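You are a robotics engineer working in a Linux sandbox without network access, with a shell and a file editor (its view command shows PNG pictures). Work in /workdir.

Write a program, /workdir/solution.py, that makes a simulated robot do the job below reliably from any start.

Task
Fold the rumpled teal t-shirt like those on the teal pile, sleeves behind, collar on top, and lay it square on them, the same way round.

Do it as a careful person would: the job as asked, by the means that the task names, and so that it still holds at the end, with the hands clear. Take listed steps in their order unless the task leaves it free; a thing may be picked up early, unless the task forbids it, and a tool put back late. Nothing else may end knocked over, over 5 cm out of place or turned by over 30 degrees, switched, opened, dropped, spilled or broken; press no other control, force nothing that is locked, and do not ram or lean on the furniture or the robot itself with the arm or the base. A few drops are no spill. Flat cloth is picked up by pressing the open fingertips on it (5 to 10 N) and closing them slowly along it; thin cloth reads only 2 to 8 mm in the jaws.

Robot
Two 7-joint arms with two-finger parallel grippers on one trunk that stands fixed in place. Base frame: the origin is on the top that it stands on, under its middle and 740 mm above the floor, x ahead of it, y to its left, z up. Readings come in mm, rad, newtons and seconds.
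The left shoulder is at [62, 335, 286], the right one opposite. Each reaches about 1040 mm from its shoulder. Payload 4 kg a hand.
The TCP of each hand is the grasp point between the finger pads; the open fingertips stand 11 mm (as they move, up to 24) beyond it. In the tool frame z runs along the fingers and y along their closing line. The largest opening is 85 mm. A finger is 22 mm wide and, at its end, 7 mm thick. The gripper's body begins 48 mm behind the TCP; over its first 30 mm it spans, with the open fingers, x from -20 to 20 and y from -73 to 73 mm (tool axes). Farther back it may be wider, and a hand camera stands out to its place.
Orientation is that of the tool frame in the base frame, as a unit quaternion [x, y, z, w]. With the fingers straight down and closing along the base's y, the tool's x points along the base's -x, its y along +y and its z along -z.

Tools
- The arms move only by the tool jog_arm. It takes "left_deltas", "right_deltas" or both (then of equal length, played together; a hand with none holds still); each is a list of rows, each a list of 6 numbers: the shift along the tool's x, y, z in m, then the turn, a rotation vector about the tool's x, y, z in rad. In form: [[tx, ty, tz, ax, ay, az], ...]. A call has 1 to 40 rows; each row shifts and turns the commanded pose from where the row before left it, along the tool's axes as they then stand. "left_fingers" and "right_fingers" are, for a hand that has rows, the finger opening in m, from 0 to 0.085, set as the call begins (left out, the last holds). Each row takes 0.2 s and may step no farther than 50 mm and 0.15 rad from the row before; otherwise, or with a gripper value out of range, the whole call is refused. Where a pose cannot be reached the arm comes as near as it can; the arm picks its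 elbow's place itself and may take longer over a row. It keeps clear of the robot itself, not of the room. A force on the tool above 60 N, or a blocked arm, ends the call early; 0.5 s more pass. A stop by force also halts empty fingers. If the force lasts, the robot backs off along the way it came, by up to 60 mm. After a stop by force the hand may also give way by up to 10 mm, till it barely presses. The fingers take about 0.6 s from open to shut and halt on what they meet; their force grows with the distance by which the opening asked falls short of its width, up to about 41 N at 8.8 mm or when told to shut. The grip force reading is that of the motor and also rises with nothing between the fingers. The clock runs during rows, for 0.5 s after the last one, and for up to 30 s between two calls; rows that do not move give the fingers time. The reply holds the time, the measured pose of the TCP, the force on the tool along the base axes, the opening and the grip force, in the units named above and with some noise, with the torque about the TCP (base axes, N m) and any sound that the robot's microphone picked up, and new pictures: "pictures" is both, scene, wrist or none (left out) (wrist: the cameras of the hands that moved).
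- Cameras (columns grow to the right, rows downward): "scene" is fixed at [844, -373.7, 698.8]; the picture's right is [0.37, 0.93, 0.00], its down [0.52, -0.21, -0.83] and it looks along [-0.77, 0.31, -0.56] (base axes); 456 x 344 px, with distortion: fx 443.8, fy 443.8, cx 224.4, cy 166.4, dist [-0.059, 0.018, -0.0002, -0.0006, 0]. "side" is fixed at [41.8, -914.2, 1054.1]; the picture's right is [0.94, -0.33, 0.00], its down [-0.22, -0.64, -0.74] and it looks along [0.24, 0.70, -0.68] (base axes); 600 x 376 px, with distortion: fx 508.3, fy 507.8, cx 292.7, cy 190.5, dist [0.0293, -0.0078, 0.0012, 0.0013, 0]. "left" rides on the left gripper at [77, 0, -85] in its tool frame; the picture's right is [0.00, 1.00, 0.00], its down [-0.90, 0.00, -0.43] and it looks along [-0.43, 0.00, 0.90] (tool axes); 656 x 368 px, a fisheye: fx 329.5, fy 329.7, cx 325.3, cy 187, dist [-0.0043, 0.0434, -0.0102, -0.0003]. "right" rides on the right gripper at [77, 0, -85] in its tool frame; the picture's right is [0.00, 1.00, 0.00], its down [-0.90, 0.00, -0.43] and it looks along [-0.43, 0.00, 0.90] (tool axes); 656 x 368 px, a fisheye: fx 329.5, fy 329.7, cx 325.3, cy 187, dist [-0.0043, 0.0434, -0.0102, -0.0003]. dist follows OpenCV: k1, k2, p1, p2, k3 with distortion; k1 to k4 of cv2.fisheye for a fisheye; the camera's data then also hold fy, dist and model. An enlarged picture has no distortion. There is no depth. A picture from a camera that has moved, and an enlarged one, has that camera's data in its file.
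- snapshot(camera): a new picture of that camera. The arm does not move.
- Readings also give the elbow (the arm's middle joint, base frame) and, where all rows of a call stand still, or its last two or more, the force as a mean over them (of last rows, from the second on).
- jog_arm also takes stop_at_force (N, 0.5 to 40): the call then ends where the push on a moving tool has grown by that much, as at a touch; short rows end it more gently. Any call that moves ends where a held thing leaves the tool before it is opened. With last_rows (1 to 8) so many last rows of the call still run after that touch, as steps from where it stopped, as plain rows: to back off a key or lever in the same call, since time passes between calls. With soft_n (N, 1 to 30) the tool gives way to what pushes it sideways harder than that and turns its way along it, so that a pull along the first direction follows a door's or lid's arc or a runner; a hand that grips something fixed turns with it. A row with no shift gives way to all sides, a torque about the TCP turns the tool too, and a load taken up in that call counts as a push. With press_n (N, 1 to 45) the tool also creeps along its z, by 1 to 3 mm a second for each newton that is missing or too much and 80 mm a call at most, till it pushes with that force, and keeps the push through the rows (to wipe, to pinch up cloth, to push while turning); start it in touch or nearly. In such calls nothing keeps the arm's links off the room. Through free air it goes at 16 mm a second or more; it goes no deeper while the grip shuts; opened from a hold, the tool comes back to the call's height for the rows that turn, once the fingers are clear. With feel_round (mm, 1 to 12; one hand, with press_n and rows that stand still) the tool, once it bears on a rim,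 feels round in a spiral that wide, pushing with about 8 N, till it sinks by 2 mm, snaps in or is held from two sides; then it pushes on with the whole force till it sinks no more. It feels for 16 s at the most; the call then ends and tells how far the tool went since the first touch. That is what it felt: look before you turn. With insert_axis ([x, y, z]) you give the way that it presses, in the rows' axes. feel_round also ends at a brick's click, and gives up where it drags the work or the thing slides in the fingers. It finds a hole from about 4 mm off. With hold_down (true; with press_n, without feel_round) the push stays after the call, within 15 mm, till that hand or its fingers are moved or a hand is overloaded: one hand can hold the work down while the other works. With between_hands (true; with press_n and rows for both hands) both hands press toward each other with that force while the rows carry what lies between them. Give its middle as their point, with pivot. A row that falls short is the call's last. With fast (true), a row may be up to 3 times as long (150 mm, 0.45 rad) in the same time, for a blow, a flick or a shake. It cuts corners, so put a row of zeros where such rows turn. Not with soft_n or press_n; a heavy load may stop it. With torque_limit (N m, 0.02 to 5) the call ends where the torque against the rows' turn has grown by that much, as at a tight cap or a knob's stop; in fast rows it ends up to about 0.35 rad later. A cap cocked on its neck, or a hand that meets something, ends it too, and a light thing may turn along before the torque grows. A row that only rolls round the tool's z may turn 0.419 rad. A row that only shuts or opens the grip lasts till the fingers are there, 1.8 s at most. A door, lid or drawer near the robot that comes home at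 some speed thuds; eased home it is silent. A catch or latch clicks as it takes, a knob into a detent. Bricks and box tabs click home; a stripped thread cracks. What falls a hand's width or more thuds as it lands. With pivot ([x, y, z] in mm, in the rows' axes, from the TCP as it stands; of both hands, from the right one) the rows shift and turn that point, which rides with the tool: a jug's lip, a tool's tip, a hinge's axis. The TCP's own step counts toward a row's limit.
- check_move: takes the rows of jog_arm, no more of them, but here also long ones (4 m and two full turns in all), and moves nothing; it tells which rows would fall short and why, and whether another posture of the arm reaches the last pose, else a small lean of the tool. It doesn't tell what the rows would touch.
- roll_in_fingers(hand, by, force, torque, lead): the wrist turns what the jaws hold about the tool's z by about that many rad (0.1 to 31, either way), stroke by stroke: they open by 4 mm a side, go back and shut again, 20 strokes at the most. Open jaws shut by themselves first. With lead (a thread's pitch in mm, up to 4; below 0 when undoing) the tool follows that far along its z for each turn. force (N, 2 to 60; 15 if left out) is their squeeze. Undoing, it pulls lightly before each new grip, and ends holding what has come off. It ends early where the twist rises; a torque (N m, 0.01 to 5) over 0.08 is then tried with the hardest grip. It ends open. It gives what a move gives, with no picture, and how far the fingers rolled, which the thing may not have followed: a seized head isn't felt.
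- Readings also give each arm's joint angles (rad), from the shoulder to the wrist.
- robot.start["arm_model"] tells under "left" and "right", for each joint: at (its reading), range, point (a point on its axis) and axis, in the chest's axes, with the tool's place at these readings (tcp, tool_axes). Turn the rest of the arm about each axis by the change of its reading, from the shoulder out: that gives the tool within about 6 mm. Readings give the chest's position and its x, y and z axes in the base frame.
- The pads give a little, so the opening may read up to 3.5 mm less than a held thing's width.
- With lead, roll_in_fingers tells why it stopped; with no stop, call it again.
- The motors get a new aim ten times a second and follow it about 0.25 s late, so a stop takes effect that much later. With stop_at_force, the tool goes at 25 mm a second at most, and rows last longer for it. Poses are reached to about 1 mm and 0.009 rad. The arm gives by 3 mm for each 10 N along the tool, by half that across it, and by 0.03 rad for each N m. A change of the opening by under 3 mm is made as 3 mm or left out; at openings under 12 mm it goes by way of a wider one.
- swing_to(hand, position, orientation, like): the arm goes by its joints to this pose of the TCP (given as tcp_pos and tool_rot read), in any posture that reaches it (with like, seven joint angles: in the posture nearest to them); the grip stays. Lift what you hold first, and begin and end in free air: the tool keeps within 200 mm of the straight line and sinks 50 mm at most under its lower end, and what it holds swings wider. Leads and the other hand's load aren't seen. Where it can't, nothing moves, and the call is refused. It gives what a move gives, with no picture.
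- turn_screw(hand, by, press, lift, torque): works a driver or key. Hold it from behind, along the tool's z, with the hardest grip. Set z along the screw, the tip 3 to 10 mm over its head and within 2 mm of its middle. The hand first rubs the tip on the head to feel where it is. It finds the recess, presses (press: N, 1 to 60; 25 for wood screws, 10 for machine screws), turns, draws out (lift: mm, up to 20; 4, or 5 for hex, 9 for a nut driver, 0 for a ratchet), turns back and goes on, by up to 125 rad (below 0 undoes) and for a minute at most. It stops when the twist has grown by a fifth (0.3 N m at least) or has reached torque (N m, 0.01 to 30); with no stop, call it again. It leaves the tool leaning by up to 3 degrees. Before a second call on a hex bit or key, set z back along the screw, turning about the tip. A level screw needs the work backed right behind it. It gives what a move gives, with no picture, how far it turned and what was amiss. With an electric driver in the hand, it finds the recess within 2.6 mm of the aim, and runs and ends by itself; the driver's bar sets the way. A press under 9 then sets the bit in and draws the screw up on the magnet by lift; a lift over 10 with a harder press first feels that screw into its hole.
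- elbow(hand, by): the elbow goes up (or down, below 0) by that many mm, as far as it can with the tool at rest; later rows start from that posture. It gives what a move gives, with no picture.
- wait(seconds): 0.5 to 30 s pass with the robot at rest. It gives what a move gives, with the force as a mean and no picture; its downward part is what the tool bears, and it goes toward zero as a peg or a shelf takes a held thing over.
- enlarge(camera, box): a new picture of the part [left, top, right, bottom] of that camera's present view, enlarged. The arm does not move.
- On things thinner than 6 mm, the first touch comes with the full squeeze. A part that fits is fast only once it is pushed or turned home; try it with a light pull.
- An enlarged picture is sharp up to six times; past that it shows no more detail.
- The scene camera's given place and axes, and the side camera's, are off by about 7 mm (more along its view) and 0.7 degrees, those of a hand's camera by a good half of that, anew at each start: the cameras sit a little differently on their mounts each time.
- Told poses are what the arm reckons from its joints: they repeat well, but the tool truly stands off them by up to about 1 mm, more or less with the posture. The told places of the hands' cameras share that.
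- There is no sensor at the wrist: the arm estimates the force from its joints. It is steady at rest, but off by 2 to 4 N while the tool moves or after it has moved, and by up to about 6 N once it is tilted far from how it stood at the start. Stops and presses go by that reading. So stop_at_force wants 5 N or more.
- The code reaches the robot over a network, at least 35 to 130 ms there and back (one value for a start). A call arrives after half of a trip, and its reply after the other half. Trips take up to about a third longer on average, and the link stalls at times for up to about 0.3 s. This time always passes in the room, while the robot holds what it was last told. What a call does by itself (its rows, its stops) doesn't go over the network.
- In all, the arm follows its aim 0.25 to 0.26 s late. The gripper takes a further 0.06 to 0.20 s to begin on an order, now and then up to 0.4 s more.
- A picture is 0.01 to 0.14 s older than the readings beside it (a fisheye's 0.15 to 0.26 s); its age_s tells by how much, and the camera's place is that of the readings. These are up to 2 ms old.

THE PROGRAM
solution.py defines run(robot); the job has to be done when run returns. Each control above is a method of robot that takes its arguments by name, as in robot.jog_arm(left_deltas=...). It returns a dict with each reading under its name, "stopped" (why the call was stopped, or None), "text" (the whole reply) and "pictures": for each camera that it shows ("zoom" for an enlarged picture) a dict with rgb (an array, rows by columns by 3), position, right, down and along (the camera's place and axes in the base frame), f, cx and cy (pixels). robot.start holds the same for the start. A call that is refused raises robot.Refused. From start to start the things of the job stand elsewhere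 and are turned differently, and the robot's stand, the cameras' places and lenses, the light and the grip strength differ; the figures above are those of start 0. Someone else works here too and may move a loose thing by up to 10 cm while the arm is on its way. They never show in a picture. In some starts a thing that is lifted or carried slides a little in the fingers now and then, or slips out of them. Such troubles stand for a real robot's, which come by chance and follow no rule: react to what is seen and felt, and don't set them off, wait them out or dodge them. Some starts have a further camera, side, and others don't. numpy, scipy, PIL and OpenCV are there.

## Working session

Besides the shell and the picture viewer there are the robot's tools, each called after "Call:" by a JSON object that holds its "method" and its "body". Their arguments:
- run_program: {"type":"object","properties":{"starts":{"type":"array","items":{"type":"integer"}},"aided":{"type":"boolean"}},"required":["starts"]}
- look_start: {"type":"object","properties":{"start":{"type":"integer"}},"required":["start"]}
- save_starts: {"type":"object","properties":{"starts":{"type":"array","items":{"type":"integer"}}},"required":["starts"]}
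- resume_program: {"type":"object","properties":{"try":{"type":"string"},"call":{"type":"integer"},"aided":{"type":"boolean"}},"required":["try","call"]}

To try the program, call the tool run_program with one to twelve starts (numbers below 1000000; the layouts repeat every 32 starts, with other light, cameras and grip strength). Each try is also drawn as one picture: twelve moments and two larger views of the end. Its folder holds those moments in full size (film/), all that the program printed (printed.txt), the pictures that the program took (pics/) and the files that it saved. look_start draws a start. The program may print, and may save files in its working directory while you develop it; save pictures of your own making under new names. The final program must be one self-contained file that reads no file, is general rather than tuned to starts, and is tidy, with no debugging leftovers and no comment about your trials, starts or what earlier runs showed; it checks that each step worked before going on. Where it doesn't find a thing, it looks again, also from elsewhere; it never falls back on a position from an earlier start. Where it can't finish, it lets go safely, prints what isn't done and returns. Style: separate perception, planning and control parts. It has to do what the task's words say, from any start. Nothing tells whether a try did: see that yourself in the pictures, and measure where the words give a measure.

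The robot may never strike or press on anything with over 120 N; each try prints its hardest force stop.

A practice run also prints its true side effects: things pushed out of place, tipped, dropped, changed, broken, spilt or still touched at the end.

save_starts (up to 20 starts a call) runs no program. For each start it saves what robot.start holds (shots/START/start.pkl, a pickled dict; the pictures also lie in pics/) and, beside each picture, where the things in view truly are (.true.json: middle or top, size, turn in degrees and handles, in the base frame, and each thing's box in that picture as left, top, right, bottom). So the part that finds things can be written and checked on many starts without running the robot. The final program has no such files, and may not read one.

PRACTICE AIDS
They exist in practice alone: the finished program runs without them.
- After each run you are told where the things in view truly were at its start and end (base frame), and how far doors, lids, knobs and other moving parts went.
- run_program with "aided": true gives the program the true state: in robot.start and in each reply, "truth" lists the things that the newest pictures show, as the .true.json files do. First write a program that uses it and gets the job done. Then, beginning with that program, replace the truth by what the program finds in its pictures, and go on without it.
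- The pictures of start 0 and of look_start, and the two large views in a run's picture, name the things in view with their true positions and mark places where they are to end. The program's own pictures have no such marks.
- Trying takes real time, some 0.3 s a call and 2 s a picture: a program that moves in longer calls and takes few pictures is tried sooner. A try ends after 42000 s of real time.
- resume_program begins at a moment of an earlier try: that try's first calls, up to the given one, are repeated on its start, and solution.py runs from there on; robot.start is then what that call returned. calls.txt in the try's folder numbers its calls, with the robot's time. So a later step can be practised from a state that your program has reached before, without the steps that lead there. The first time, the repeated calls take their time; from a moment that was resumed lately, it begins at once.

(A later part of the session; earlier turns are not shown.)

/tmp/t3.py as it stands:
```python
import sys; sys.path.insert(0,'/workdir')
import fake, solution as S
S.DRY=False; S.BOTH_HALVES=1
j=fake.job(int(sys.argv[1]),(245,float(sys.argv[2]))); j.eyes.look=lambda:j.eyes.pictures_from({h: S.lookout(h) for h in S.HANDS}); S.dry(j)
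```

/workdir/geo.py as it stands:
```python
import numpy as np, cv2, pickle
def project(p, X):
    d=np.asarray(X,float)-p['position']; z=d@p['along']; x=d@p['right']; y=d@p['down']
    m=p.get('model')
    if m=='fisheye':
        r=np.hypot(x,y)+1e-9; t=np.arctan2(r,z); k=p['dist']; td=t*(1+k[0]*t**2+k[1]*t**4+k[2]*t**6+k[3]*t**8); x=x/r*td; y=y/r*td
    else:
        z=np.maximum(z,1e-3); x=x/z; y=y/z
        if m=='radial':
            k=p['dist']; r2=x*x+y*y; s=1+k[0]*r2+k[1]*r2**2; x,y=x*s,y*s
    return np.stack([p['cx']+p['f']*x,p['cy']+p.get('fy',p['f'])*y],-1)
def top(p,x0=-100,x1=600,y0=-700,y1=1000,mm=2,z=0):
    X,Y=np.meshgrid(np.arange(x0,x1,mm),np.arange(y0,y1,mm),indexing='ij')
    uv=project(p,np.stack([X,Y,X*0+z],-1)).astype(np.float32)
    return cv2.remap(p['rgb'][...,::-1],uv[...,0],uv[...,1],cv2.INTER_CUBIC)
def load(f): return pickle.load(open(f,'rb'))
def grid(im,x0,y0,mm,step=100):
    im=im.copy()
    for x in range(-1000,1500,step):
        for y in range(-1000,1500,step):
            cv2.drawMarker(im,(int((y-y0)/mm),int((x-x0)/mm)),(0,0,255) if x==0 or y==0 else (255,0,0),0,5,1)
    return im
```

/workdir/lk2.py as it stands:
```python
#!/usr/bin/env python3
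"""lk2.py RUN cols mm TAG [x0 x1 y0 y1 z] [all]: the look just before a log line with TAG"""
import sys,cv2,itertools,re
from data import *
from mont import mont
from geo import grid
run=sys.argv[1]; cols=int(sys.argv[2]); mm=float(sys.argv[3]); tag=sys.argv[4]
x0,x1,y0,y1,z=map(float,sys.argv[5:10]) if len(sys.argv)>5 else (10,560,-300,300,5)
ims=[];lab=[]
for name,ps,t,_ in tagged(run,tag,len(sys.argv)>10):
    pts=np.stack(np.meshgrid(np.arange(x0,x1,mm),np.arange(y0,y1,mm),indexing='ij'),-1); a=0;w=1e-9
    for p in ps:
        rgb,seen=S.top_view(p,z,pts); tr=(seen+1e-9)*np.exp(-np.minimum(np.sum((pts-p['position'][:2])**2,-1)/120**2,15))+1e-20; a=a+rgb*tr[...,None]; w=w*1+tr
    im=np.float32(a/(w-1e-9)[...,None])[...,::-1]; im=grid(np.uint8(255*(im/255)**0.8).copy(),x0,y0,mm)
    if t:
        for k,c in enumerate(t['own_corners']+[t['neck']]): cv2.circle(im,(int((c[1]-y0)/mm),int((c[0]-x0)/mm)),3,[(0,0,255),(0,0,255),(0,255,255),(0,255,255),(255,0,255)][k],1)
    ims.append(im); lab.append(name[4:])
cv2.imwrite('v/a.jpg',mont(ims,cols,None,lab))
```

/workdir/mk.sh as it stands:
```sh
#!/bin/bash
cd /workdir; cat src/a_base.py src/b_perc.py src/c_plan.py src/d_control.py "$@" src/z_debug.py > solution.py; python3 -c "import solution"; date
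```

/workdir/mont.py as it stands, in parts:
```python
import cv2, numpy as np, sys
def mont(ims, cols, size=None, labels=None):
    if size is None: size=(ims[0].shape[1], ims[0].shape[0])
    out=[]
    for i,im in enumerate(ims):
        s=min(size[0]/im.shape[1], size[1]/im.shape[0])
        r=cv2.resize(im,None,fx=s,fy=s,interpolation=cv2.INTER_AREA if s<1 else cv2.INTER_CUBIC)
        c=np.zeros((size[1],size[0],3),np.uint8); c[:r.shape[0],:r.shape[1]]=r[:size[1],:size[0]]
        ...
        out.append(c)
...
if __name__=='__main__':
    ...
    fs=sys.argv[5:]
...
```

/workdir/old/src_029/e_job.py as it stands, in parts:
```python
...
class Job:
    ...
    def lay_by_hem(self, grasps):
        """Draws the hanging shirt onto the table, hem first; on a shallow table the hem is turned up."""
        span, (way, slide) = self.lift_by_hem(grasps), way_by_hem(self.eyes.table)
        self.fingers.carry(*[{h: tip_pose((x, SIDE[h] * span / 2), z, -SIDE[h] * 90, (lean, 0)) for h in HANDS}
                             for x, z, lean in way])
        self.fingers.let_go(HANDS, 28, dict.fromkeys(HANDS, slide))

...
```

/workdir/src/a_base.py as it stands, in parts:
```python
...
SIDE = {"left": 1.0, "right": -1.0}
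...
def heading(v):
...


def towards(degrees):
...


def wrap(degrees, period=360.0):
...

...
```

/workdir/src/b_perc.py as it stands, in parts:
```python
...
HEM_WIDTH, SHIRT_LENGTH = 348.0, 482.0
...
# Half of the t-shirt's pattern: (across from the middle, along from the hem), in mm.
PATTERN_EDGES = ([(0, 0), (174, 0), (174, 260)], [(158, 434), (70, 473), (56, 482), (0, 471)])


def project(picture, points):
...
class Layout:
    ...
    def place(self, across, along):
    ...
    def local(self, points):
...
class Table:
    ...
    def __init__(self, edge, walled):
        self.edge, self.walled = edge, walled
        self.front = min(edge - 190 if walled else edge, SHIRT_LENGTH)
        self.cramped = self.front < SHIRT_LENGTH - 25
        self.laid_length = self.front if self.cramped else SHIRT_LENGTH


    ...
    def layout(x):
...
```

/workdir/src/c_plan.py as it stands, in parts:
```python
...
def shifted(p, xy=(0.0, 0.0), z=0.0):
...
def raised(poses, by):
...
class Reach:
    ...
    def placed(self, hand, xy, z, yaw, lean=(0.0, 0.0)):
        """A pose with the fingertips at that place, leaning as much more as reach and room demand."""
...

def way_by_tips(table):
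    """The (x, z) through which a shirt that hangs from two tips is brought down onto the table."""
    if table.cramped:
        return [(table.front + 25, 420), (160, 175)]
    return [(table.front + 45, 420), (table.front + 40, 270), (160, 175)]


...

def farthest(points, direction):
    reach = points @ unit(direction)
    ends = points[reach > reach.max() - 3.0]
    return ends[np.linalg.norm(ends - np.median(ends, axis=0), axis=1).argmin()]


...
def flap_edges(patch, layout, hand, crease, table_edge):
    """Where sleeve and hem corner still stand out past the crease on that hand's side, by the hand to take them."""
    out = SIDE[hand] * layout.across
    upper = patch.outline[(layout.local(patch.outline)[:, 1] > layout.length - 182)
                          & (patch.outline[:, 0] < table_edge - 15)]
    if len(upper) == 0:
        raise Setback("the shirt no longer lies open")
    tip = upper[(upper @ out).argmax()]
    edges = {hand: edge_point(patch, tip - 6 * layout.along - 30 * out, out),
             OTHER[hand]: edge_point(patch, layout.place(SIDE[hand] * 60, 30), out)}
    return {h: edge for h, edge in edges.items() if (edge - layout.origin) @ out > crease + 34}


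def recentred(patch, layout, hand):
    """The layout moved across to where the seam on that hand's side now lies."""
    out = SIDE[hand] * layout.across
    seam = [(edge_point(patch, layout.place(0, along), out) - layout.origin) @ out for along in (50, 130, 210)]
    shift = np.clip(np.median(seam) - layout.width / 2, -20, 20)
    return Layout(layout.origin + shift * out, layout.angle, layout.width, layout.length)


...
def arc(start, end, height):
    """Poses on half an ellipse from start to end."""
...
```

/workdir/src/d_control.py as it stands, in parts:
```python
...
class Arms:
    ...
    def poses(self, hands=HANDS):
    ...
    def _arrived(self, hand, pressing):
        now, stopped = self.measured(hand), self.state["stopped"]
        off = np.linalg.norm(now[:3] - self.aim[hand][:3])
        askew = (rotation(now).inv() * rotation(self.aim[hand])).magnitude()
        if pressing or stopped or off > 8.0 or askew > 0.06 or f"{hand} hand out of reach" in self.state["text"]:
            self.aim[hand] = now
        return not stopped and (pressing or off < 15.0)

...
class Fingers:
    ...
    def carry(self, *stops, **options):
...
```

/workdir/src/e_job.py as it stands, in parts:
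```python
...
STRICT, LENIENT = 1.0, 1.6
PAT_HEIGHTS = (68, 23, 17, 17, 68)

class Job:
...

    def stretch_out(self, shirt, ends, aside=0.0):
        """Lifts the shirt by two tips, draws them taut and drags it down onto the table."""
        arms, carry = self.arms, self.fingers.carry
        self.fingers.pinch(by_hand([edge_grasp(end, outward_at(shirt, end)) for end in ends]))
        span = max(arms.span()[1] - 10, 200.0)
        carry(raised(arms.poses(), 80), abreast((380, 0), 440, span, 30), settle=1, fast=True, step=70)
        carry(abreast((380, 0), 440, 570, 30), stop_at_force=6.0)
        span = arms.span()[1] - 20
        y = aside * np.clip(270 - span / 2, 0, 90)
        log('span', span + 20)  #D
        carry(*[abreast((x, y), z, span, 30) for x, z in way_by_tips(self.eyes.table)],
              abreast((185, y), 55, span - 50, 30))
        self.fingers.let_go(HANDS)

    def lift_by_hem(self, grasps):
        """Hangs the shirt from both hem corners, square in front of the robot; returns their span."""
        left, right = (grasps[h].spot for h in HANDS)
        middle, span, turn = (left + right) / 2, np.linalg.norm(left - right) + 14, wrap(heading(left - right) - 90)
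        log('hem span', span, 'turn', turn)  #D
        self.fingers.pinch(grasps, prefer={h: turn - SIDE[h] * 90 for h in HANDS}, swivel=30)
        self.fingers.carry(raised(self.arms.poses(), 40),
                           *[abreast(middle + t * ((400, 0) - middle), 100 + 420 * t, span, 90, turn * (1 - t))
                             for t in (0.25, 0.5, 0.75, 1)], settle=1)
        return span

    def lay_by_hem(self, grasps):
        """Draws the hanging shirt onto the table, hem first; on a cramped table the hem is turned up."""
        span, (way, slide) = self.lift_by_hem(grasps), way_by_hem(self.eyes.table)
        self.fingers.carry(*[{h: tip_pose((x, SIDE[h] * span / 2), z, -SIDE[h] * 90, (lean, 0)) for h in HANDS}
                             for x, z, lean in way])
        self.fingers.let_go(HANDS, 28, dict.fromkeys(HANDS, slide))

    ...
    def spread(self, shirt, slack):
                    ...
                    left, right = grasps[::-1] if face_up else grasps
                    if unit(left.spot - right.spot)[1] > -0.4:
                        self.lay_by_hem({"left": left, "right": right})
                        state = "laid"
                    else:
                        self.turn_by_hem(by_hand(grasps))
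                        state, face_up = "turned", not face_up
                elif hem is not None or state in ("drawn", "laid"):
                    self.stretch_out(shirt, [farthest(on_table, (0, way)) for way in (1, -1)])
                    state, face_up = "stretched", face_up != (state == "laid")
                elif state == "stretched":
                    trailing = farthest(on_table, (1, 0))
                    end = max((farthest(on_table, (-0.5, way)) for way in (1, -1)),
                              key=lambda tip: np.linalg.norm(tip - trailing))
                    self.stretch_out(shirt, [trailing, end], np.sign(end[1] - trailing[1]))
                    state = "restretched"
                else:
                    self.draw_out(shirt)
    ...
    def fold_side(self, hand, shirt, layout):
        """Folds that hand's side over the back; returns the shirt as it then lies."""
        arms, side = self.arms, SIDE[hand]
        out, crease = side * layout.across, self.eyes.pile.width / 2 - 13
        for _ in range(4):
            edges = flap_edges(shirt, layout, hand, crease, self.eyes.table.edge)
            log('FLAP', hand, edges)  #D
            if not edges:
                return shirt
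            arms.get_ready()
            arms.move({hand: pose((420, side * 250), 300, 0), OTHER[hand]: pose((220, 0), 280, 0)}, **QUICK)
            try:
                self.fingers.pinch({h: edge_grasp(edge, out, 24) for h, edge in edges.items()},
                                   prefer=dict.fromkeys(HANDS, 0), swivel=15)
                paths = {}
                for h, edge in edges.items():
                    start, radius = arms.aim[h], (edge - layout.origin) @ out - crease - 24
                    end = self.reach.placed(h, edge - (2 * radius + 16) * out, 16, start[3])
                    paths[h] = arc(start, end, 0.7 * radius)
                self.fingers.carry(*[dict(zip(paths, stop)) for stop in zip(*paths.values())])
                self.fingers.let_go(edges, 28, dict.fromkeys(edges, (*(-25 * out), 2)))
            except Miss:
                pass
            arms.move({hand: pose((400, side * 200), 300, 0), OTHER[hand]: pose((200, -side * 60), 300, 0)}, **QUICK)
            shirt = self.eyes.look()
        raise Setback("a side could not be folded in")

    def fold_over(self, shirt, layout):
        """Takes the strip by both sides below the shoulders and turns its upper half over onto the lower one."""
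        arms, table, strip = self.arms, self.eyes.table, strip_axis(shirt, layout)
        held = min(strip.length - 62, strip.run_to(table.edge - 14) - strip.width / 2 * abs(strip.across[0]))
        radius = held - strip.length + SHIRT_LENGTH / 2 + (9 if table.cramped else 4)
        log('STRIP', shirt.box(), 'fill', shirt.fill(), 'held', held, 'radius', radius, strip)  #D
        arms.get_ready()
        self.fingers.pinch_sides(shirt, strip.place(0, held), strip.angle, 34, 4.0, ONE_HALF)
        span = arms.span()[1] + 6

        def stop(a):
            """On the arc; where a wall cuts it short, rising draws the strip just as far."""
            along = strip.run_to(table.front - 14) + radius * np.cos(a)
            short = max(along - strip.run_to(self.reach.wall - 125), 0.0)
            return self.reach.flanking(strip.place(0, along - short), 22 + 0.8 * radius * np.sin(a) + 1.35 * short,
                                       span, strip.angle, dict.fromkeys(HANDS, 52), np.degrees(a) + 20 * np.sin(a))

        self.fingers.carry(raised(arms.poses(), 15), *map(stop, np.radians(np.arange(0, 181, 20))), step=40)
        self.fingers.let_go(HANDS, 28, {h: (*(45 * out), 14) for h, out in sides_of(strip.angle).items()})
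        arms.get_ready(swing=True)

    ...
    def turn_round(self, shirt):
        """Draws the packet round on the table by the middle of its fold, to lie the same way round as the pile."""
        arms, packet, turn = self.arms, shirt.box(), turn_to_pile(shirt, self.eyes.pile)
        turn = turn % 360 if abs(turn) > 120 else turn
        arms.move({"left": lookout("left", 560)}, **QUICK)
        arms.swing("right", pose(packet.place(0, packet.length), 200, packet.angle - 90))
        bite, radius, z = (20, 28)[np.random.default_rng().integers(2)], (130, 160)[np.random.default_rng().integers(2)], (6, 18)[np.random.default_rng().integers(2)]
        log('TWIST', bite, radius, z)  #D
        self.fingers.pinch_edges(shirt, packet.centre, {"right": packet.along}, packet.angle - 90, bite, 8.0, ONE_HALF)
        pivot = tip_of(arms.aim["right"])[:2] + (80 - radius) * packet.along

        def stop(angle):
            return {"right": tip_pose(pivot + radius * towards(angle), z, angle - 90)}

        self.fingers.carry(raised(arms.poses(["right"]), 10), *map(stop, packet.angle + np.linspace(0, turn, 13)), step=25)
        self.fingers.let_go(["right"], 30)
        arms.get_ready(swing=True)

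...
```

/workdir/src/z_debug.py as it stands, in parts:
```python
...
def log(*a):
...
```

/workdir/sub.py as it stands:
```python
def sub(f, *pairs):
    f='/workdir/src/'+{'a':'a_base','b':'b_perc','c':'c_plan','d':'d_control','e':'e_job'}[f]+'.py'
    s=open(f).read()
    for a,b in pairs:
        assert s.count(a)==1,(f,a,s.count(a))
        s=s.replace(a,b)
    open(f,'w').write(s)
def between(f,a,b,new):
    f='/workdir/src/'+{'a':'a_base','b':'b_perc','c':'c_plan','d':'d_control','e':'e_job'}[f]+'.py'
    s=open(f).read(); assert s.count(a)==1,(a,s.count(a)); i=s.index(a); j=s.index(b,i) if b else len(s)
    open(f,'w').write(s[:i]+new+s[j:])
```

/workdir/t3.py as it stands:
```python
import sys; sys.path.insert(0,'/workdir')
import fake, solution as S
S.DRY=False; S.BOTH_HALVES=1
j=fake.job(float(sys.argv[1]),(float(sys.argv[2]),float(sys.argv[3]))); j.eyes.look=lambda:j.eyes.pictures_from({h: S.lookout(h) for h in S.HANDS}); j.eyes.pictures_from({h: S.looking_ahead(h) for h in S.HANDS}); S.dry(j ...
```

View /workdir/v/b.jpg

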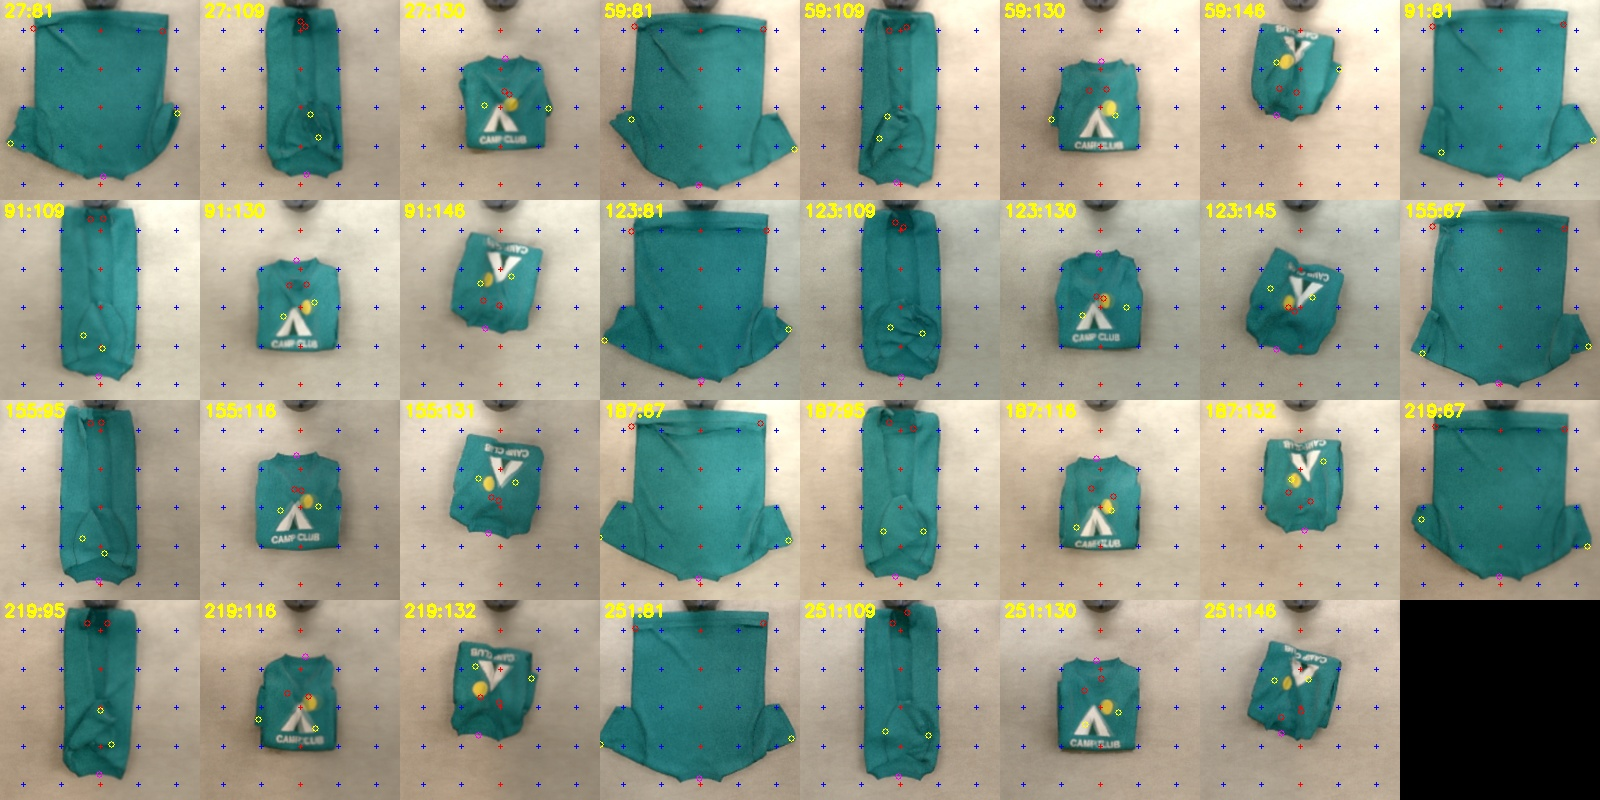

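View /workdir/v/a.jpg

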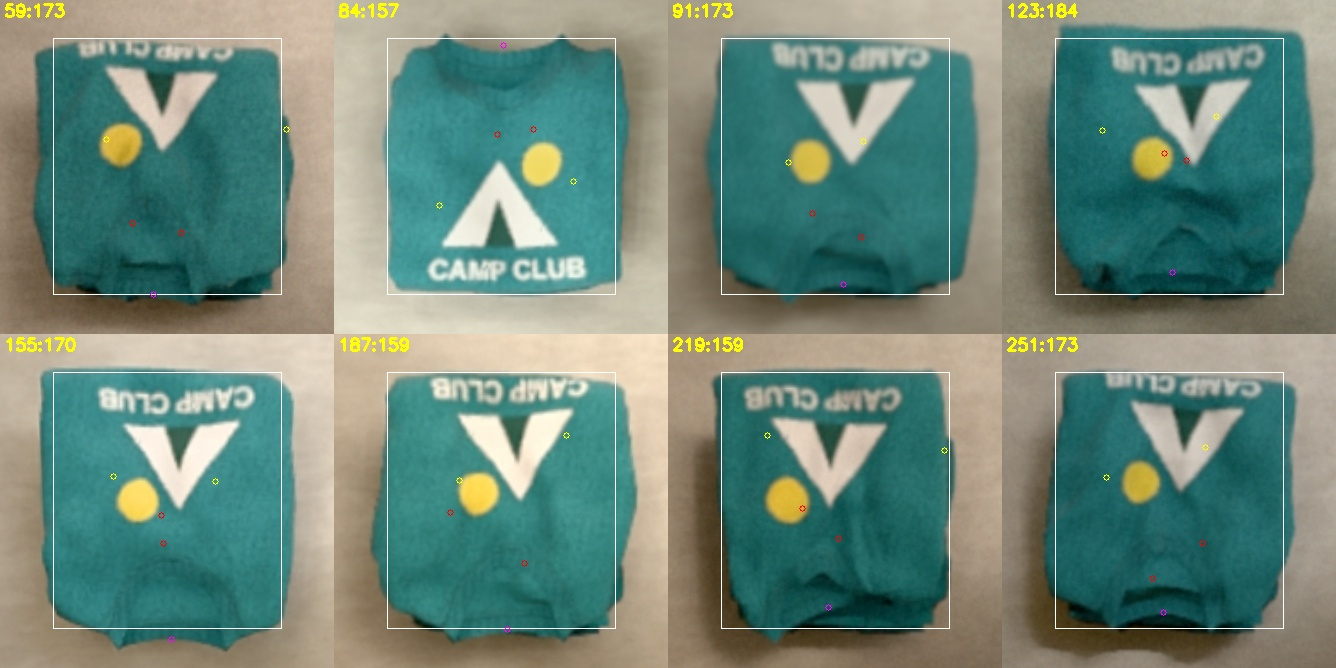

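```bash
cd /workdir && R=$(for k in 27 59 91 123 155 187 219 251 20; do echo -n 030_start$k,; done); ./lk2.py ${R%,} 6 2.4 'STATE (st|re|tu)' 20 480 -320 320 5 all; grep -h -A1 -E "#(15[3-4]) " runs/030_start20/log.txt | cut -c1-300; sed -n '153,156p' runs/030_start20/calls.txt | cut -c1-200; for d in runs/030_start84 runs/029_start{18,20,50,52,82} runs/028_start2{1,2,5,6}; do grep -E "l \[[0-9]+,[5-8][0-9][0-9],2[0-9][0-9]\].* w[0-9.]{3,4} .*\| r \[[0-9]+,[4-6][0-9][0-9],2" -B1 $d/log.txt | head -2| sed -E 's/^\[ *[0-9]*\] *//; s/ F\[[^]]*\]//g; s/ e\[[^]]*\]//g; s/jog_arm//'; done
```

```text
[2367]   #153 jog_arm t=307.9 | l [333,85,274] F[-1,-1,0] w8.0 q[-44,13,-73,116,-19,48,-15] e[118,400,697] | r [331,-82,265] F[1,1,-2] w8.4 q[-58,52,-90,133,-8,21,-12] e[221,-614,552] 
[2460]   #154 jog_arm t=313.1 | l [276,743,283] F[-2,0,0] w8.0 q[-90,51,-57,55,22,108,44] e[53,654,555] | r [277,579,256] F[2,1,0] w8.4 q[69,62,-9,41,-27,23,-51] e[199,15,482] 
[2460] SETBACK the cloth could not be carried to its place
153 307.9 s jog_arm
154 313.1 s jog_arm
155 314.4 s jog_arm
156 316.0 s jog_arm
#139  t=250.6 | l [332,76,276] w11.2 q[-45,16,-78,116,-13,47,-22] | r [329,-85,267] w8.0 q[-59,54,-92,133,-1,20,-20] 
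#140  t=255.6 | l [279,740,285] w11.2 q[-92,55,-68,55,29,111,38] | r [278,581,262] w8.0 q[68,63,-11,40,-21,23,-54] 
#126  t=247.1 | l [333,84,271] w8.0 q[-41,13,-69,116,-19,49,-14] | r [328,-68,263] w6.8 q[-56,53,-91,133,1,17,-23] 
#127  t=251.6 | l [271,637,281] w8.0 q[-93,39,-53,78,10,98,42] | r [265,485,258] w6.8 q[57,51,-27,71,-22,6,-43] 
#139  t=283.5 | l [335,81,275] w8.0 q[-45,16,-76,116,-15,48,-19] | r [331,-78,267] w6.8 q[-58,53,-92,133,-1,19,-20] 
#140  t=288.6 | l [276,742,283] w8.0 q[-92,54,-65,56,26,110,40] | r [272,584,260] w6.8 q[69,63,-11,39,-21,23,-55] 
#126  t=240.9 | l [333,68,269] w7.6 q[-39,16,-72,116,-15,46,-20] | r [331,-99,261] w7.9 q[-62,53,-90,133,-6,21,-13] 
#127  t=246.2 | l [280,642,278] w7.6 q[-95,45,-64,76,17,100,34] | r [282,476,257] w7.9 q[55,50,-26,72,-31,6,-35] 
#139  t=273.8 | l [331,81,273] w9.6 q[-46,15,-77,117,-16,47,-19] | r [329,-79,266] w6.4 q[-58,54,-92,133,0,20,-21] 
#140  t=278.8 | l [281,740,280] w9.6 q[-92,54,-66,56,27,110,39] | r [282,582,263] w6.4 q[67,63,-14,38,-19,24,-54] 
#128  t=243.6 | l [333,67,271] w8.0 q[-41,19,-78,116,-10,45,-25] | r [328,-102,261] w9.2 q[-63,50,-87,134,-17,23,-1] 
#129  t=248.2 | l [278,648,275] w8.0 q[-98,52,-75,75,24,103,28] | r [278,479,256] w9.2 q[58,50,-22,72,-43,7,-25] 
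#123  t=241.6 | l [380,64,275] w8.8 q[-27,18,-58,109,-14,49,-18] | r [376,-82,266] w7.6 q[-55,56,-89,126,4,23,-22] 
#124  t=247.0 | l [316,777,278] w8.8 q[-83,50,-43,50,14,104,51] | r [315,632,258] w7.6 q[66,74,-25,24,-12,17,-50] 
#122  t=232.7 | l [382,76,272] w8.4 q[-30,19,-60,109,-14,49,-18] | r [378,-80,266] w7.6 q[-54,55,-86,125,-3,24,-14] 
#123  t=237.0 | l [324,590,277] w8.4 q[-87,38,-53,82,6,92,35] | r [322,434,263] w7.6 q[44,50,-37,77,-20,6,-37] 
#123  t=242.2 | l [381,82,276] w8.9 q[-32,18,-60,110,-15,50,-16] | r [377,-72,266] w7.9 q[-53,57,-89,126,6,22,-24] 
#124  t=247.2 | l [320,738,279] w8.9 q[-84,49,-47,55,14,104,46] | r [317,586,265] w7.9 q[64,67,-21,31,-8,27,-58] 
#122  t=237.6 | l [382,74,274] w7.2 q[-34,23,-68,109,-7,48,-24] | r [378,-76,265] w8.4 q[-54,54,-86,126,-5,22,-13] 
#123  t=242.4 | l [324,684,274] w7.2 q[-87,52,-61,61,20,106,34] | r [322,535,263] w8.4 q[60,58,-20,51,-22,17,-46] 
```

View /workdir/v/a.jpg

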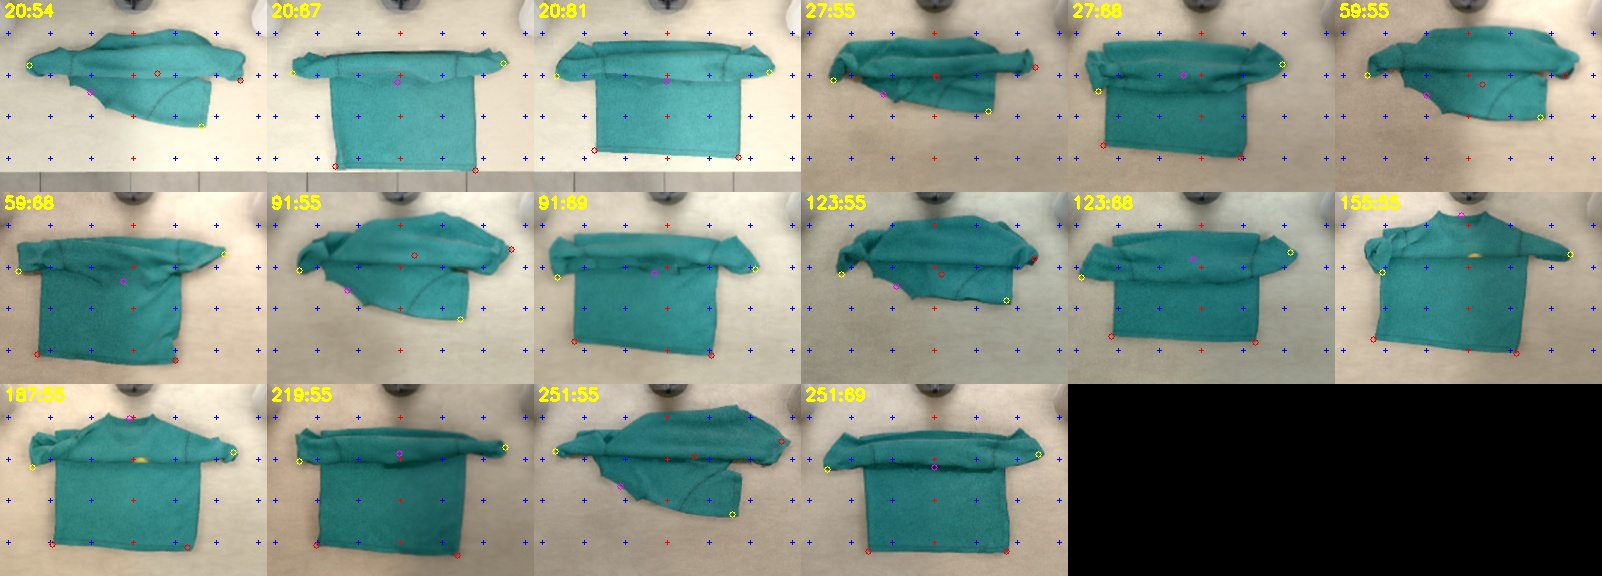

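```bash
cd /workdir && python3 - <<'E'
from sub import *
sub('b',('''        self.cramped = self.front < SHIRT_LENGTH - 25
        self.laid_length = self.front if self.cramped else SHIRT_LENGTH
''','''        self.shallow = edge < SHIRT_LENGTH - 25
        self.laid_length = edge if self.shallow else SHIRT_LENGTH
'''),
("(56, 482), (0, 471)])\n","(56, 482), (0, 471)])\nSLEEVE_TIP = (258.0, 378.0)\n"))
between('c','def way_by_tips','def farthest','''def way_by_tips(table, extra):
    """The (x, z) through which a shirt that hangs from two tips is drawn in, the farther the higher they end."""
    if table.walled:
        return [(table.edge - 135, 420), (160, 175)]
    rise = 175 + 1.3 * (SHIRT_LENGTH - table.laid_length) + extra
    return [(table.edge + 45, 420), (table.edge + 40, 270), (160, rise)]


def way_by_hem(table):
    """The (x, z, lean) through which the hem is laid down near the robot, and the fingers' way out of it."""
    if table.walled:
        way = [(table.edge - 40, 475, 38), (table.edge - 130, 410, 25)]
    else:
        way = [(table.edge + 60, 476, 0), (table.edge + 50, 266, 0), (table.edge - 130, 176, 0)]
    if table.shallow:
        return way + [(80, 160, -30), (62, 70, -35), (64, 40, -40), (88, 18, -48)], (40, 0, 25)
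    return way + [(174, 67, -15), (90, 16, -30)], (-35, 0, 0)


''')
sub('c',('''def recentred(''','''def drawn_out(edge, layout, hand):
    """Where a flap's edge belongs before it is folded: a sleeve that is tucked under has to be drawn out."""
    tip = SLEEVE_TIP[1] + layout.length - SHIRT_LENGTH
    tucked = layout.length / 2 < layout.local(edge)[1] < tip - 22
    if layout.length / 2 < layout.local(edge)[1]: log('TWIST sleeve', (layout.local(edge) - (0, layout.length - SHIRT_LENGTH)).round(), 'T' * int(tucked))  #D
    return layout.place(SIDE[hand] * SLEEVE_TIP[0], tip) if tucked else edge


def recentred('''),
("layout.length - 182","layout.length - 190"))
sub('d',("off < 15.0","off < 25.0"))
sub('e',
("def stretch_out(self, shirt, ends, aside=0.0):","def stretch_out(self, shirt, ends, aside=0.0, extra=0.0):"),
("way_by_tips(self.eyes.table)","way_by_tips(self.eyes.table, extra)"),
("for way in (1, -1)])\n","for way in (1, -1)], extra=60 if hem else 0)\n"),
('''        middle, span, turn = (left + right) / 2, np.linalg.norm(left - right) + 14, wrap(heading(left - right) - 90)
''','''        middle, turn = (left + right) / 2, wrap(heading(left - right) - 90)
        span = max(np.linalg.norm(left - right) + 14, HEM_WIDTH - 14)
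'''),
("on a cramped table the hem","on a shallow table the hem"),
("table.cramped","table.shallow"),("1.35 * short","1.3 * short"),
("self.eyes.pile.width / 2 - 13","self.eyes.pile.width / 2 - (18 if self.eyes.table.walled else 13)"),
('''                    start, radius = arms.aim[h], (edge - layout.origin) @ out - crease - 24
                    end = self.reach.placed(h, edge - (2 * radius + 16) * out, 16, start[3])
                    paths[h] = arc(start, end, 0.7 * radius)
''','''                    taut = drawn_out(edge, layout, hand)
                    start, radius = shifted(arms.aim[h], taut - edge), (taut - layout.origin) @ out - crease - 24
                    end = self.reach.placed(h, taut - (2 * radius + 16) * out, 16, start[3])
                    paths[h] = [shifted(start, z=8), *arc(start, end, 0.7 * radius)]
'''),
('''        bite, radius, z = (20, 28)[np.random.default_rng().integers(2)], (130, 160)[np.random.default_rng().integers(2)], (6, 18)[np.random.default_rng().integers(2)]
        log('TWIST', bite, radius, z)  #D
''',''),
("packet.angle - 90, bite, 8.0","packet.angle - 90, 24, 8.0"),
("(80 - radius) * packet.along","(90 - TURNING_RADIUS) * packet.along"),
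("pivot + radius * towards(angle), z, angle - 90","pivot + TURNING_RADIUS * towards(angle), 12, angle - 90"),
('''        self.fingers.carry(raised(arms.poses(["right"]), 10), *map(stop, packet.angle + np.linspace(0, turn, 13)), step=25)
''','''        angles = packet.angle + np.linspace(0, 1.05 * turn, 14)
        self.fingers.carry(raised(arms.poses(["right"]), 10), *map(stop, angles), step=25)
'''),
("PAT_HEIGHTS = ","TURNING_RADIUS = 160.0\nPAT_HEIGHTS = "),
)
E
./mk.sh src/e_job.py; python3 t3.py 620 155 -717 | sed -E 's/ +/ /g; s/\[ /[/g' | cut -c1-260 | sed -n '9p;18p;29p;38,40p'
```

```text
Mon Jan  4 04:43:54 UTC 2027
9 rows 15 l [185. 250. 55.] q[56 30 30 143 -22 33 25] r [185. -250. 55.] q[56 31 30 143 -23 33 25] gap 217 pole 177 xmax 582 
18 rows 21 l [102. 171. 37.] q[62 41 29 142 -52 44 108] r [102. -171. 37.] q[62 41 30 142 -52 44 108] gap 87 pole 125 xmax 589 
29 rows 37 l [239. 81. 42.] q[-15 53 -50 139 45 5 113] r [239. -81. 42.] q[-15 53 -50 139 45 5 113] gap 41 pole 179 xmax 600 
38 rows 4 r [410. 0. 27.] q[41 57 13 76 -25 72 -109] gap 435 pole 220 xmax 595 
39 rows 31 r [172. -25. 36.] q[53 34 -22 128 33 23 -4] gap 172 pole 94 xmax 595 
40 rows 1 r [172. -25. 36.] q[53 34 -22 128 33 23 -4] gap 237 pole 98 xmax 317 
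```

Call:
{"method": "run_program", "body": {"starts": [27,59,91,123,155,187,219,251,18,20,50,84], "aided": true}}

```text
start 27: the program ran to its end; ended at 226 s after 115 calls; force stops 0; side effects: none; picture: runs/031_start27/film.png
truly, at the start (base frame, mm): teal t-shirt middle [139.0, -77.0, 33.0], its own corners (two of the hem, then the upper outer ends) [[119.0, -124.0, 35.0], [107.0, -102.0, 1.0], [141.0, -36.0, 1.0], [178.0, -190.0, 11.0]], the middle of its top edge [202.0, -75.0, 2.0], 18% lying open
truly, at the end (base frame, mm): teal t-shirt middle [340.0, -19.0, 11.0], its own corners (two of the hem, then the upper outer ends) [[93.0, -6.0, 27.0], [95.0, 2.0, 8.0], [453.0, -56.0, 20.0], [422.0, 37.0, 24.0]], the middle of its top edge [551.0, -64.0, 2.0], 35% lying open
Not done: the teal t-shirt does not lie neatly folded on its pile (its sides are not folded in straight).

start 59: the program ran to its end; ended at 327 s after 158 calls; force stops 0; side effects: none; picture: runs/031_start59/film.png
truly, at the start (base frame, mm): teal t-shirt middle [139.0, -77.0, 33.0], its own corners (two of the hem, then the upper outer ends) [[119.0, -124.0, 35.0], [107.0, -102.0, 1.0], [141.0, -36.0, 1.0], [178.0, -190.0, 11.0]], the middle of its top edge [202.0, -75.0, 2.0], 18% lying open
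truly, at the end (base frame, mm): teal t-shirt middle [142.0, -711.0, 74.0], its own corners (two of the hem, then the upper outer ends) [[264.0, -717.0, 74.0], [265.0, -729.0, 71.0], [92.0, -756.0, 71.0], [92.0, -667.0, 71.0]], the middle of its top edge [260.0, -717.0, 80.0], 27% lying open; folded teal t-shirt middle [157.0, -714.0, 52.0], turned -89.0 degrees

start 91: the program ran to its end; ended at 325 s after 159 calls; force stops 0; side effects: none; picture: runs/031_start91/film.png
truly, at the start (base frame, mm): teal t-shirt middle [139.0, -77.0, 33.0], its own corners (two of the hem, then the upper outer ends) [[119.0, -124.0, 35.0], [107.0, -102.0, 1.0], [141.0, -36.0, 1.0], [178.0, -190.0, 11.0]], the middle of its top edge [202.0, -75.0, 2.0], 18% lying open
truly, at the end (base frame, mm): teal t-shirt middle [147.0, -725.0, 76.0], its own corners (two of the hem, then the upper outer ends) [[270.0, -695.0, 68.0], [263.0, -727.0, 64.0], [168.0, -772.0, 73.0], [127.0, -685.0, 72.0]], the middle of its top edge [263.0, -751.0, 74.0], 25% lying open; folded teal t-shirt middle [156.0, -717.0, 52.0], turned -90.0 degrees

start 123: the program ran to its end; ended at 321 s after 159 calls; force stops 0; side effects: none; picture: runs/031_start123/film.png
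truly, at the start (base frame, mm): teal t-shirt middle [139.0, -77.0, 33.0], its own corners (two of the hem, then the upper outer ends) [[119.0, -124.0, 35.0], [107.0, -102.0, 1.0], [141.0, -36.0, 1.0], [178.0, -190.0, 11.0]], the middle of its top edge [202.0, -75.0, 2.0], 18% lying open
truly, at the end (base frame, mm): teal t-shirt middle [153.0, -692.0, 74.0], its own corners (two of the hem, then the upper outer ends) [[253.0, -683.0, 72.0], [244.0, -698.0, 70.0], [180.0, -635.0, 79.0], [117.0, -681.0, 71.0]], the middle of its top edge [278.0, -704.0, 63.0], 26% lying open; folded teal t-shirt middle [160.0, -706.0, 52.0], turned -87.0 degrees

start 155: the program ran to its end; ended at 339 s after 158 calls; force stops 0; side effects: none; picture: runs/031_start155/film.png
truly, at the start (base frame, mm): teal t-shirt middle [139.0, -77.0, 33.0], its own corners (two of the hem, then the upper outer ends) [[119.0, -124.0, 35.0], [107.0, -102.0, 1.0], [141.0, -36.0, 1.0], [178.0, -190.0, 11.0]], the middle of its top edge [202.0, -75.0, 2.0], 18% lying open
truly, at the end (base frame, mm): teal t-shirt middle [144.0, -718.0, 76.0], its own corners (two of the hem, then the upper outer ends) [[274.0, -698.0, 66.0], [264.0, -744.0, 70.0], [130.0, -743.0, 71.0], [111.0, -700.0, 67.0]], the middle of its top edge [262.0, -728.0, 76.0], 26% lying open; folded teal t-shirt middle [156.0, -717.0, 52.0], turned -90.0 degrees

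start 187: the program ran to its end; ended at 337 s after 159 calls; force stops 0; side effects: none; picture: runs/031_start187/film.png
truly, at the start (base frame, mm): teal t-shirt middle [139.0, -77.0, 33.0], its own corners (two of the hem, then the upper outer ends) [[119.0, -124.0, 35.0], [107.0, -102.0, 1.0], [141.0, -36.0, 1.0], [178.0, -190.0, 11.0]], the middle of its top edge [202.0, -75.0, 2.0], 18% lying open
truly, at the end (base frame, mm): teal t-shirt middle [155.0, -715.0, 75.0], its own corners (two of the hem, then the upper outer ends) [[278.0, -708.0, 66.0], [263.0, -734.0, 71.0], [134.0, -744.0, 71.0], [160.0, -682.0, 71.0]], the middle of its top edge [279.0, -715.0, 69.0], 27% lying open; folded teal t-shirt middle [156.0, -718.0, 52.0], turned -90.0 degrees

start 219: the program ran to its end; ended at 249 s after 123 calls; force stops 0; side effects: none; picture: runs/031_start219/film.png
truly, at the start (base frame, mm): teal t-shirt middle [139.0, -77.0, 33.0], its own corners (two of the hem, then the upper outer ends) [[119.0, -124.0, 35.0], [107.0, -102.0, 1.0], [141.0, -36.0, 1.0], [178.0, -190.0, 11.0]], the middle of its top edge [202.0, -75.0, 2.0], 18% lying open
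truly, at the end (base frame, mm): teal t-shirt middle [298.0, 27.0, 16.0], its own corners (two of the hem, then the upper outer ends) [[199.0, 8.0, 13.0], [177.0, 19.0, 10.0], [332.0, 28.0, 9.0], [274.0, -16.0, 12.0]], the middle of its top edge [169.0, 46.0, 13.0], 26% lying open
Not done: the teal t-shirt does not lie neatly folded on its pile (its front is not on top as on the pile).

start 251: the program ran to its end; ended at 372 s after 177 calls; force stops 0; side effects: none; picture: runs/031_start251/film.png
truly, at the start (base frame, mm): teal t-shirt middle [139.0, -77.0, 33.0], its own corners (two of the hem, then the upper outer ends) [[119.0, -124.0, 35.0], [107.0, -102.0, 1.0], [141.0, -36.0, 1.0], [178.0, -190.0, 11.0]], the middle of its top edge [202.0, -75.0, 2.0], 18% lying open
truly, at the end (base frame, mm): teal t-shirt middle [144.0, -711.0, 75.0], its own corners (two of the hem, then the upper outer ends) [[272.0, -707.0, 79.0], [265.0, -721.0, 80.0], [162.0, -651.0, 77.0], [99.0, -740.0, 71.0]], the middle of its top edge [259.0, -722.0, 86.0], 24% lying open
Not done: the teal t-shirt does not lie neatly folded on its pile (it does not lie smooth).

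start 18: the program ran to its end; ended at 306 s after 144 calls; force stops 0; side effects: none; picture: runs/031_start18/film.png
truly, at the start (base frame, mm): teal t-shirt middle [257.0, -147.0, 33.0], its own corners (two of the hem, then the upper outer ends) [[265.0, -96.0, 35.0], [282.0, -114.0, 1.0], [265.0, -186.0, 1.0], [191.0, -46.0, 11.0]], the middle of its top edge [196.0, -164.0, 2.0], 18% lying open
truly, at the end (base frame, mm): teal t-shirt middle [203.0, 574.0, 76.0], its own corners (two of the hem, then the upper outer ends) [[132.0, 566.0, 74.0], [157.0, 578.0, 77.0], [220.0, 634.0, 70.0], [230.0, 555.0, 67.0]], the middle of its top edge [81.0, 565.0, 64.0], 27% lying open; folded teal t-shirt middle [195.0, 567.0, 52.0], turned 90.0 degrees

start 20: the program ran to its end; ended at 332 s after 157 calls; force stops 0; side effects: none; picture: runs/031_start20/film.png
truly, at the start (base frame, mm): teal t-shirt middle [236.0, 18.0, 33.0], its own corners (two of the hem, then the upper outer ends) [[268.0, 59.0, 35.0], [274.0, 35.0, 1.0], [223.0, -20.0, 1.0], [228.0, 138.0, 11.0]], the middle of its top edge [174.0, 34.0, 2.0], 18% lying open
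truly, at the end (base frame, mm): teal t-shirt middle [204.0, 667.0, 75.0], its own corners (two of the hem, then the upper outer ends) [[167.0, 650.0, 71.0], [138.0, 678.0, 73.0], [230.0, 701.0, 74.0], [225.0, 610.0, 74.0]], the middle of its top edge [83.0, 661.0, 64.0], 28% lying open; folded teal t-shirt middle [195.0, 667.0, 52.0], turned 90.0 degrees

start 50: the program ran to its end; ended at 296 s after 144 calls; force stops 0; side effects: none; picture: runs/031_start50/film.png
truly, at the start (base frame, mm): teal t-shirt middle [257.0, -147.0, 33.0], its own corners (two of the hem, then the upper outer ends) [[265.0, -96.0, 35.0], [282.0, -114.0, 1.0], [265.0, -186.0, 1.0], [191.0, -46.0, 11.0]], the middle of its top edge [196.0, -164.0, 2.0], 18% lying open
truly, at the end (base frame, mm): teal t-shirt middle [203.0, 571.0, 77.0], its own corners (two of the hem, then the upper outer ends) [[142.0, 562.0, 71.0], [163.0, 582.0, 79.0], [201.0, 640.0, 72.0], [214.0, 501.0, 71.0]], the middle of its top edge [76.0, 555.0, 65.0], 27% lying open; folded teal t-shirt middle [195.0, 567.0, 52.0], turned 90.0 degrees

start 84: the program ran to its end; ended at 308 s after 157 calls; force stops 0; side effects: none; picture: runs/031_start84/film.png
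truly, at the start (base frame, mm): teal t-shirt middle [236.0, 18.0, 33.0], its own corners (two of the hem, then the upper outer ends) [[268.0, 59.0, 35.0], [274.0, 35.0, 1.0], [223.0, -20.0, 1.0], [228.0, 138.0, 11.0]], the middle of its top edge [174.0, 34.0, 2.0], 18% lying open
truly, at the end (base frame, mm): teal t-shirt middle [208.0, 667.0, 76.0], its own corners (two of the hem, then the upper outer ends) [[159.0, 656.0, 70.0], [170.0, 681.0, 75.0], [248.0, 683.0, 71.0], [235.0, 628.0, 79.0]], the middle of its top edge [91.0, 673.0, 64.0], 26% lying open; folded teal t-shirt middle [195.0, 667.0, 52.0], turned 90.0 degrees
```

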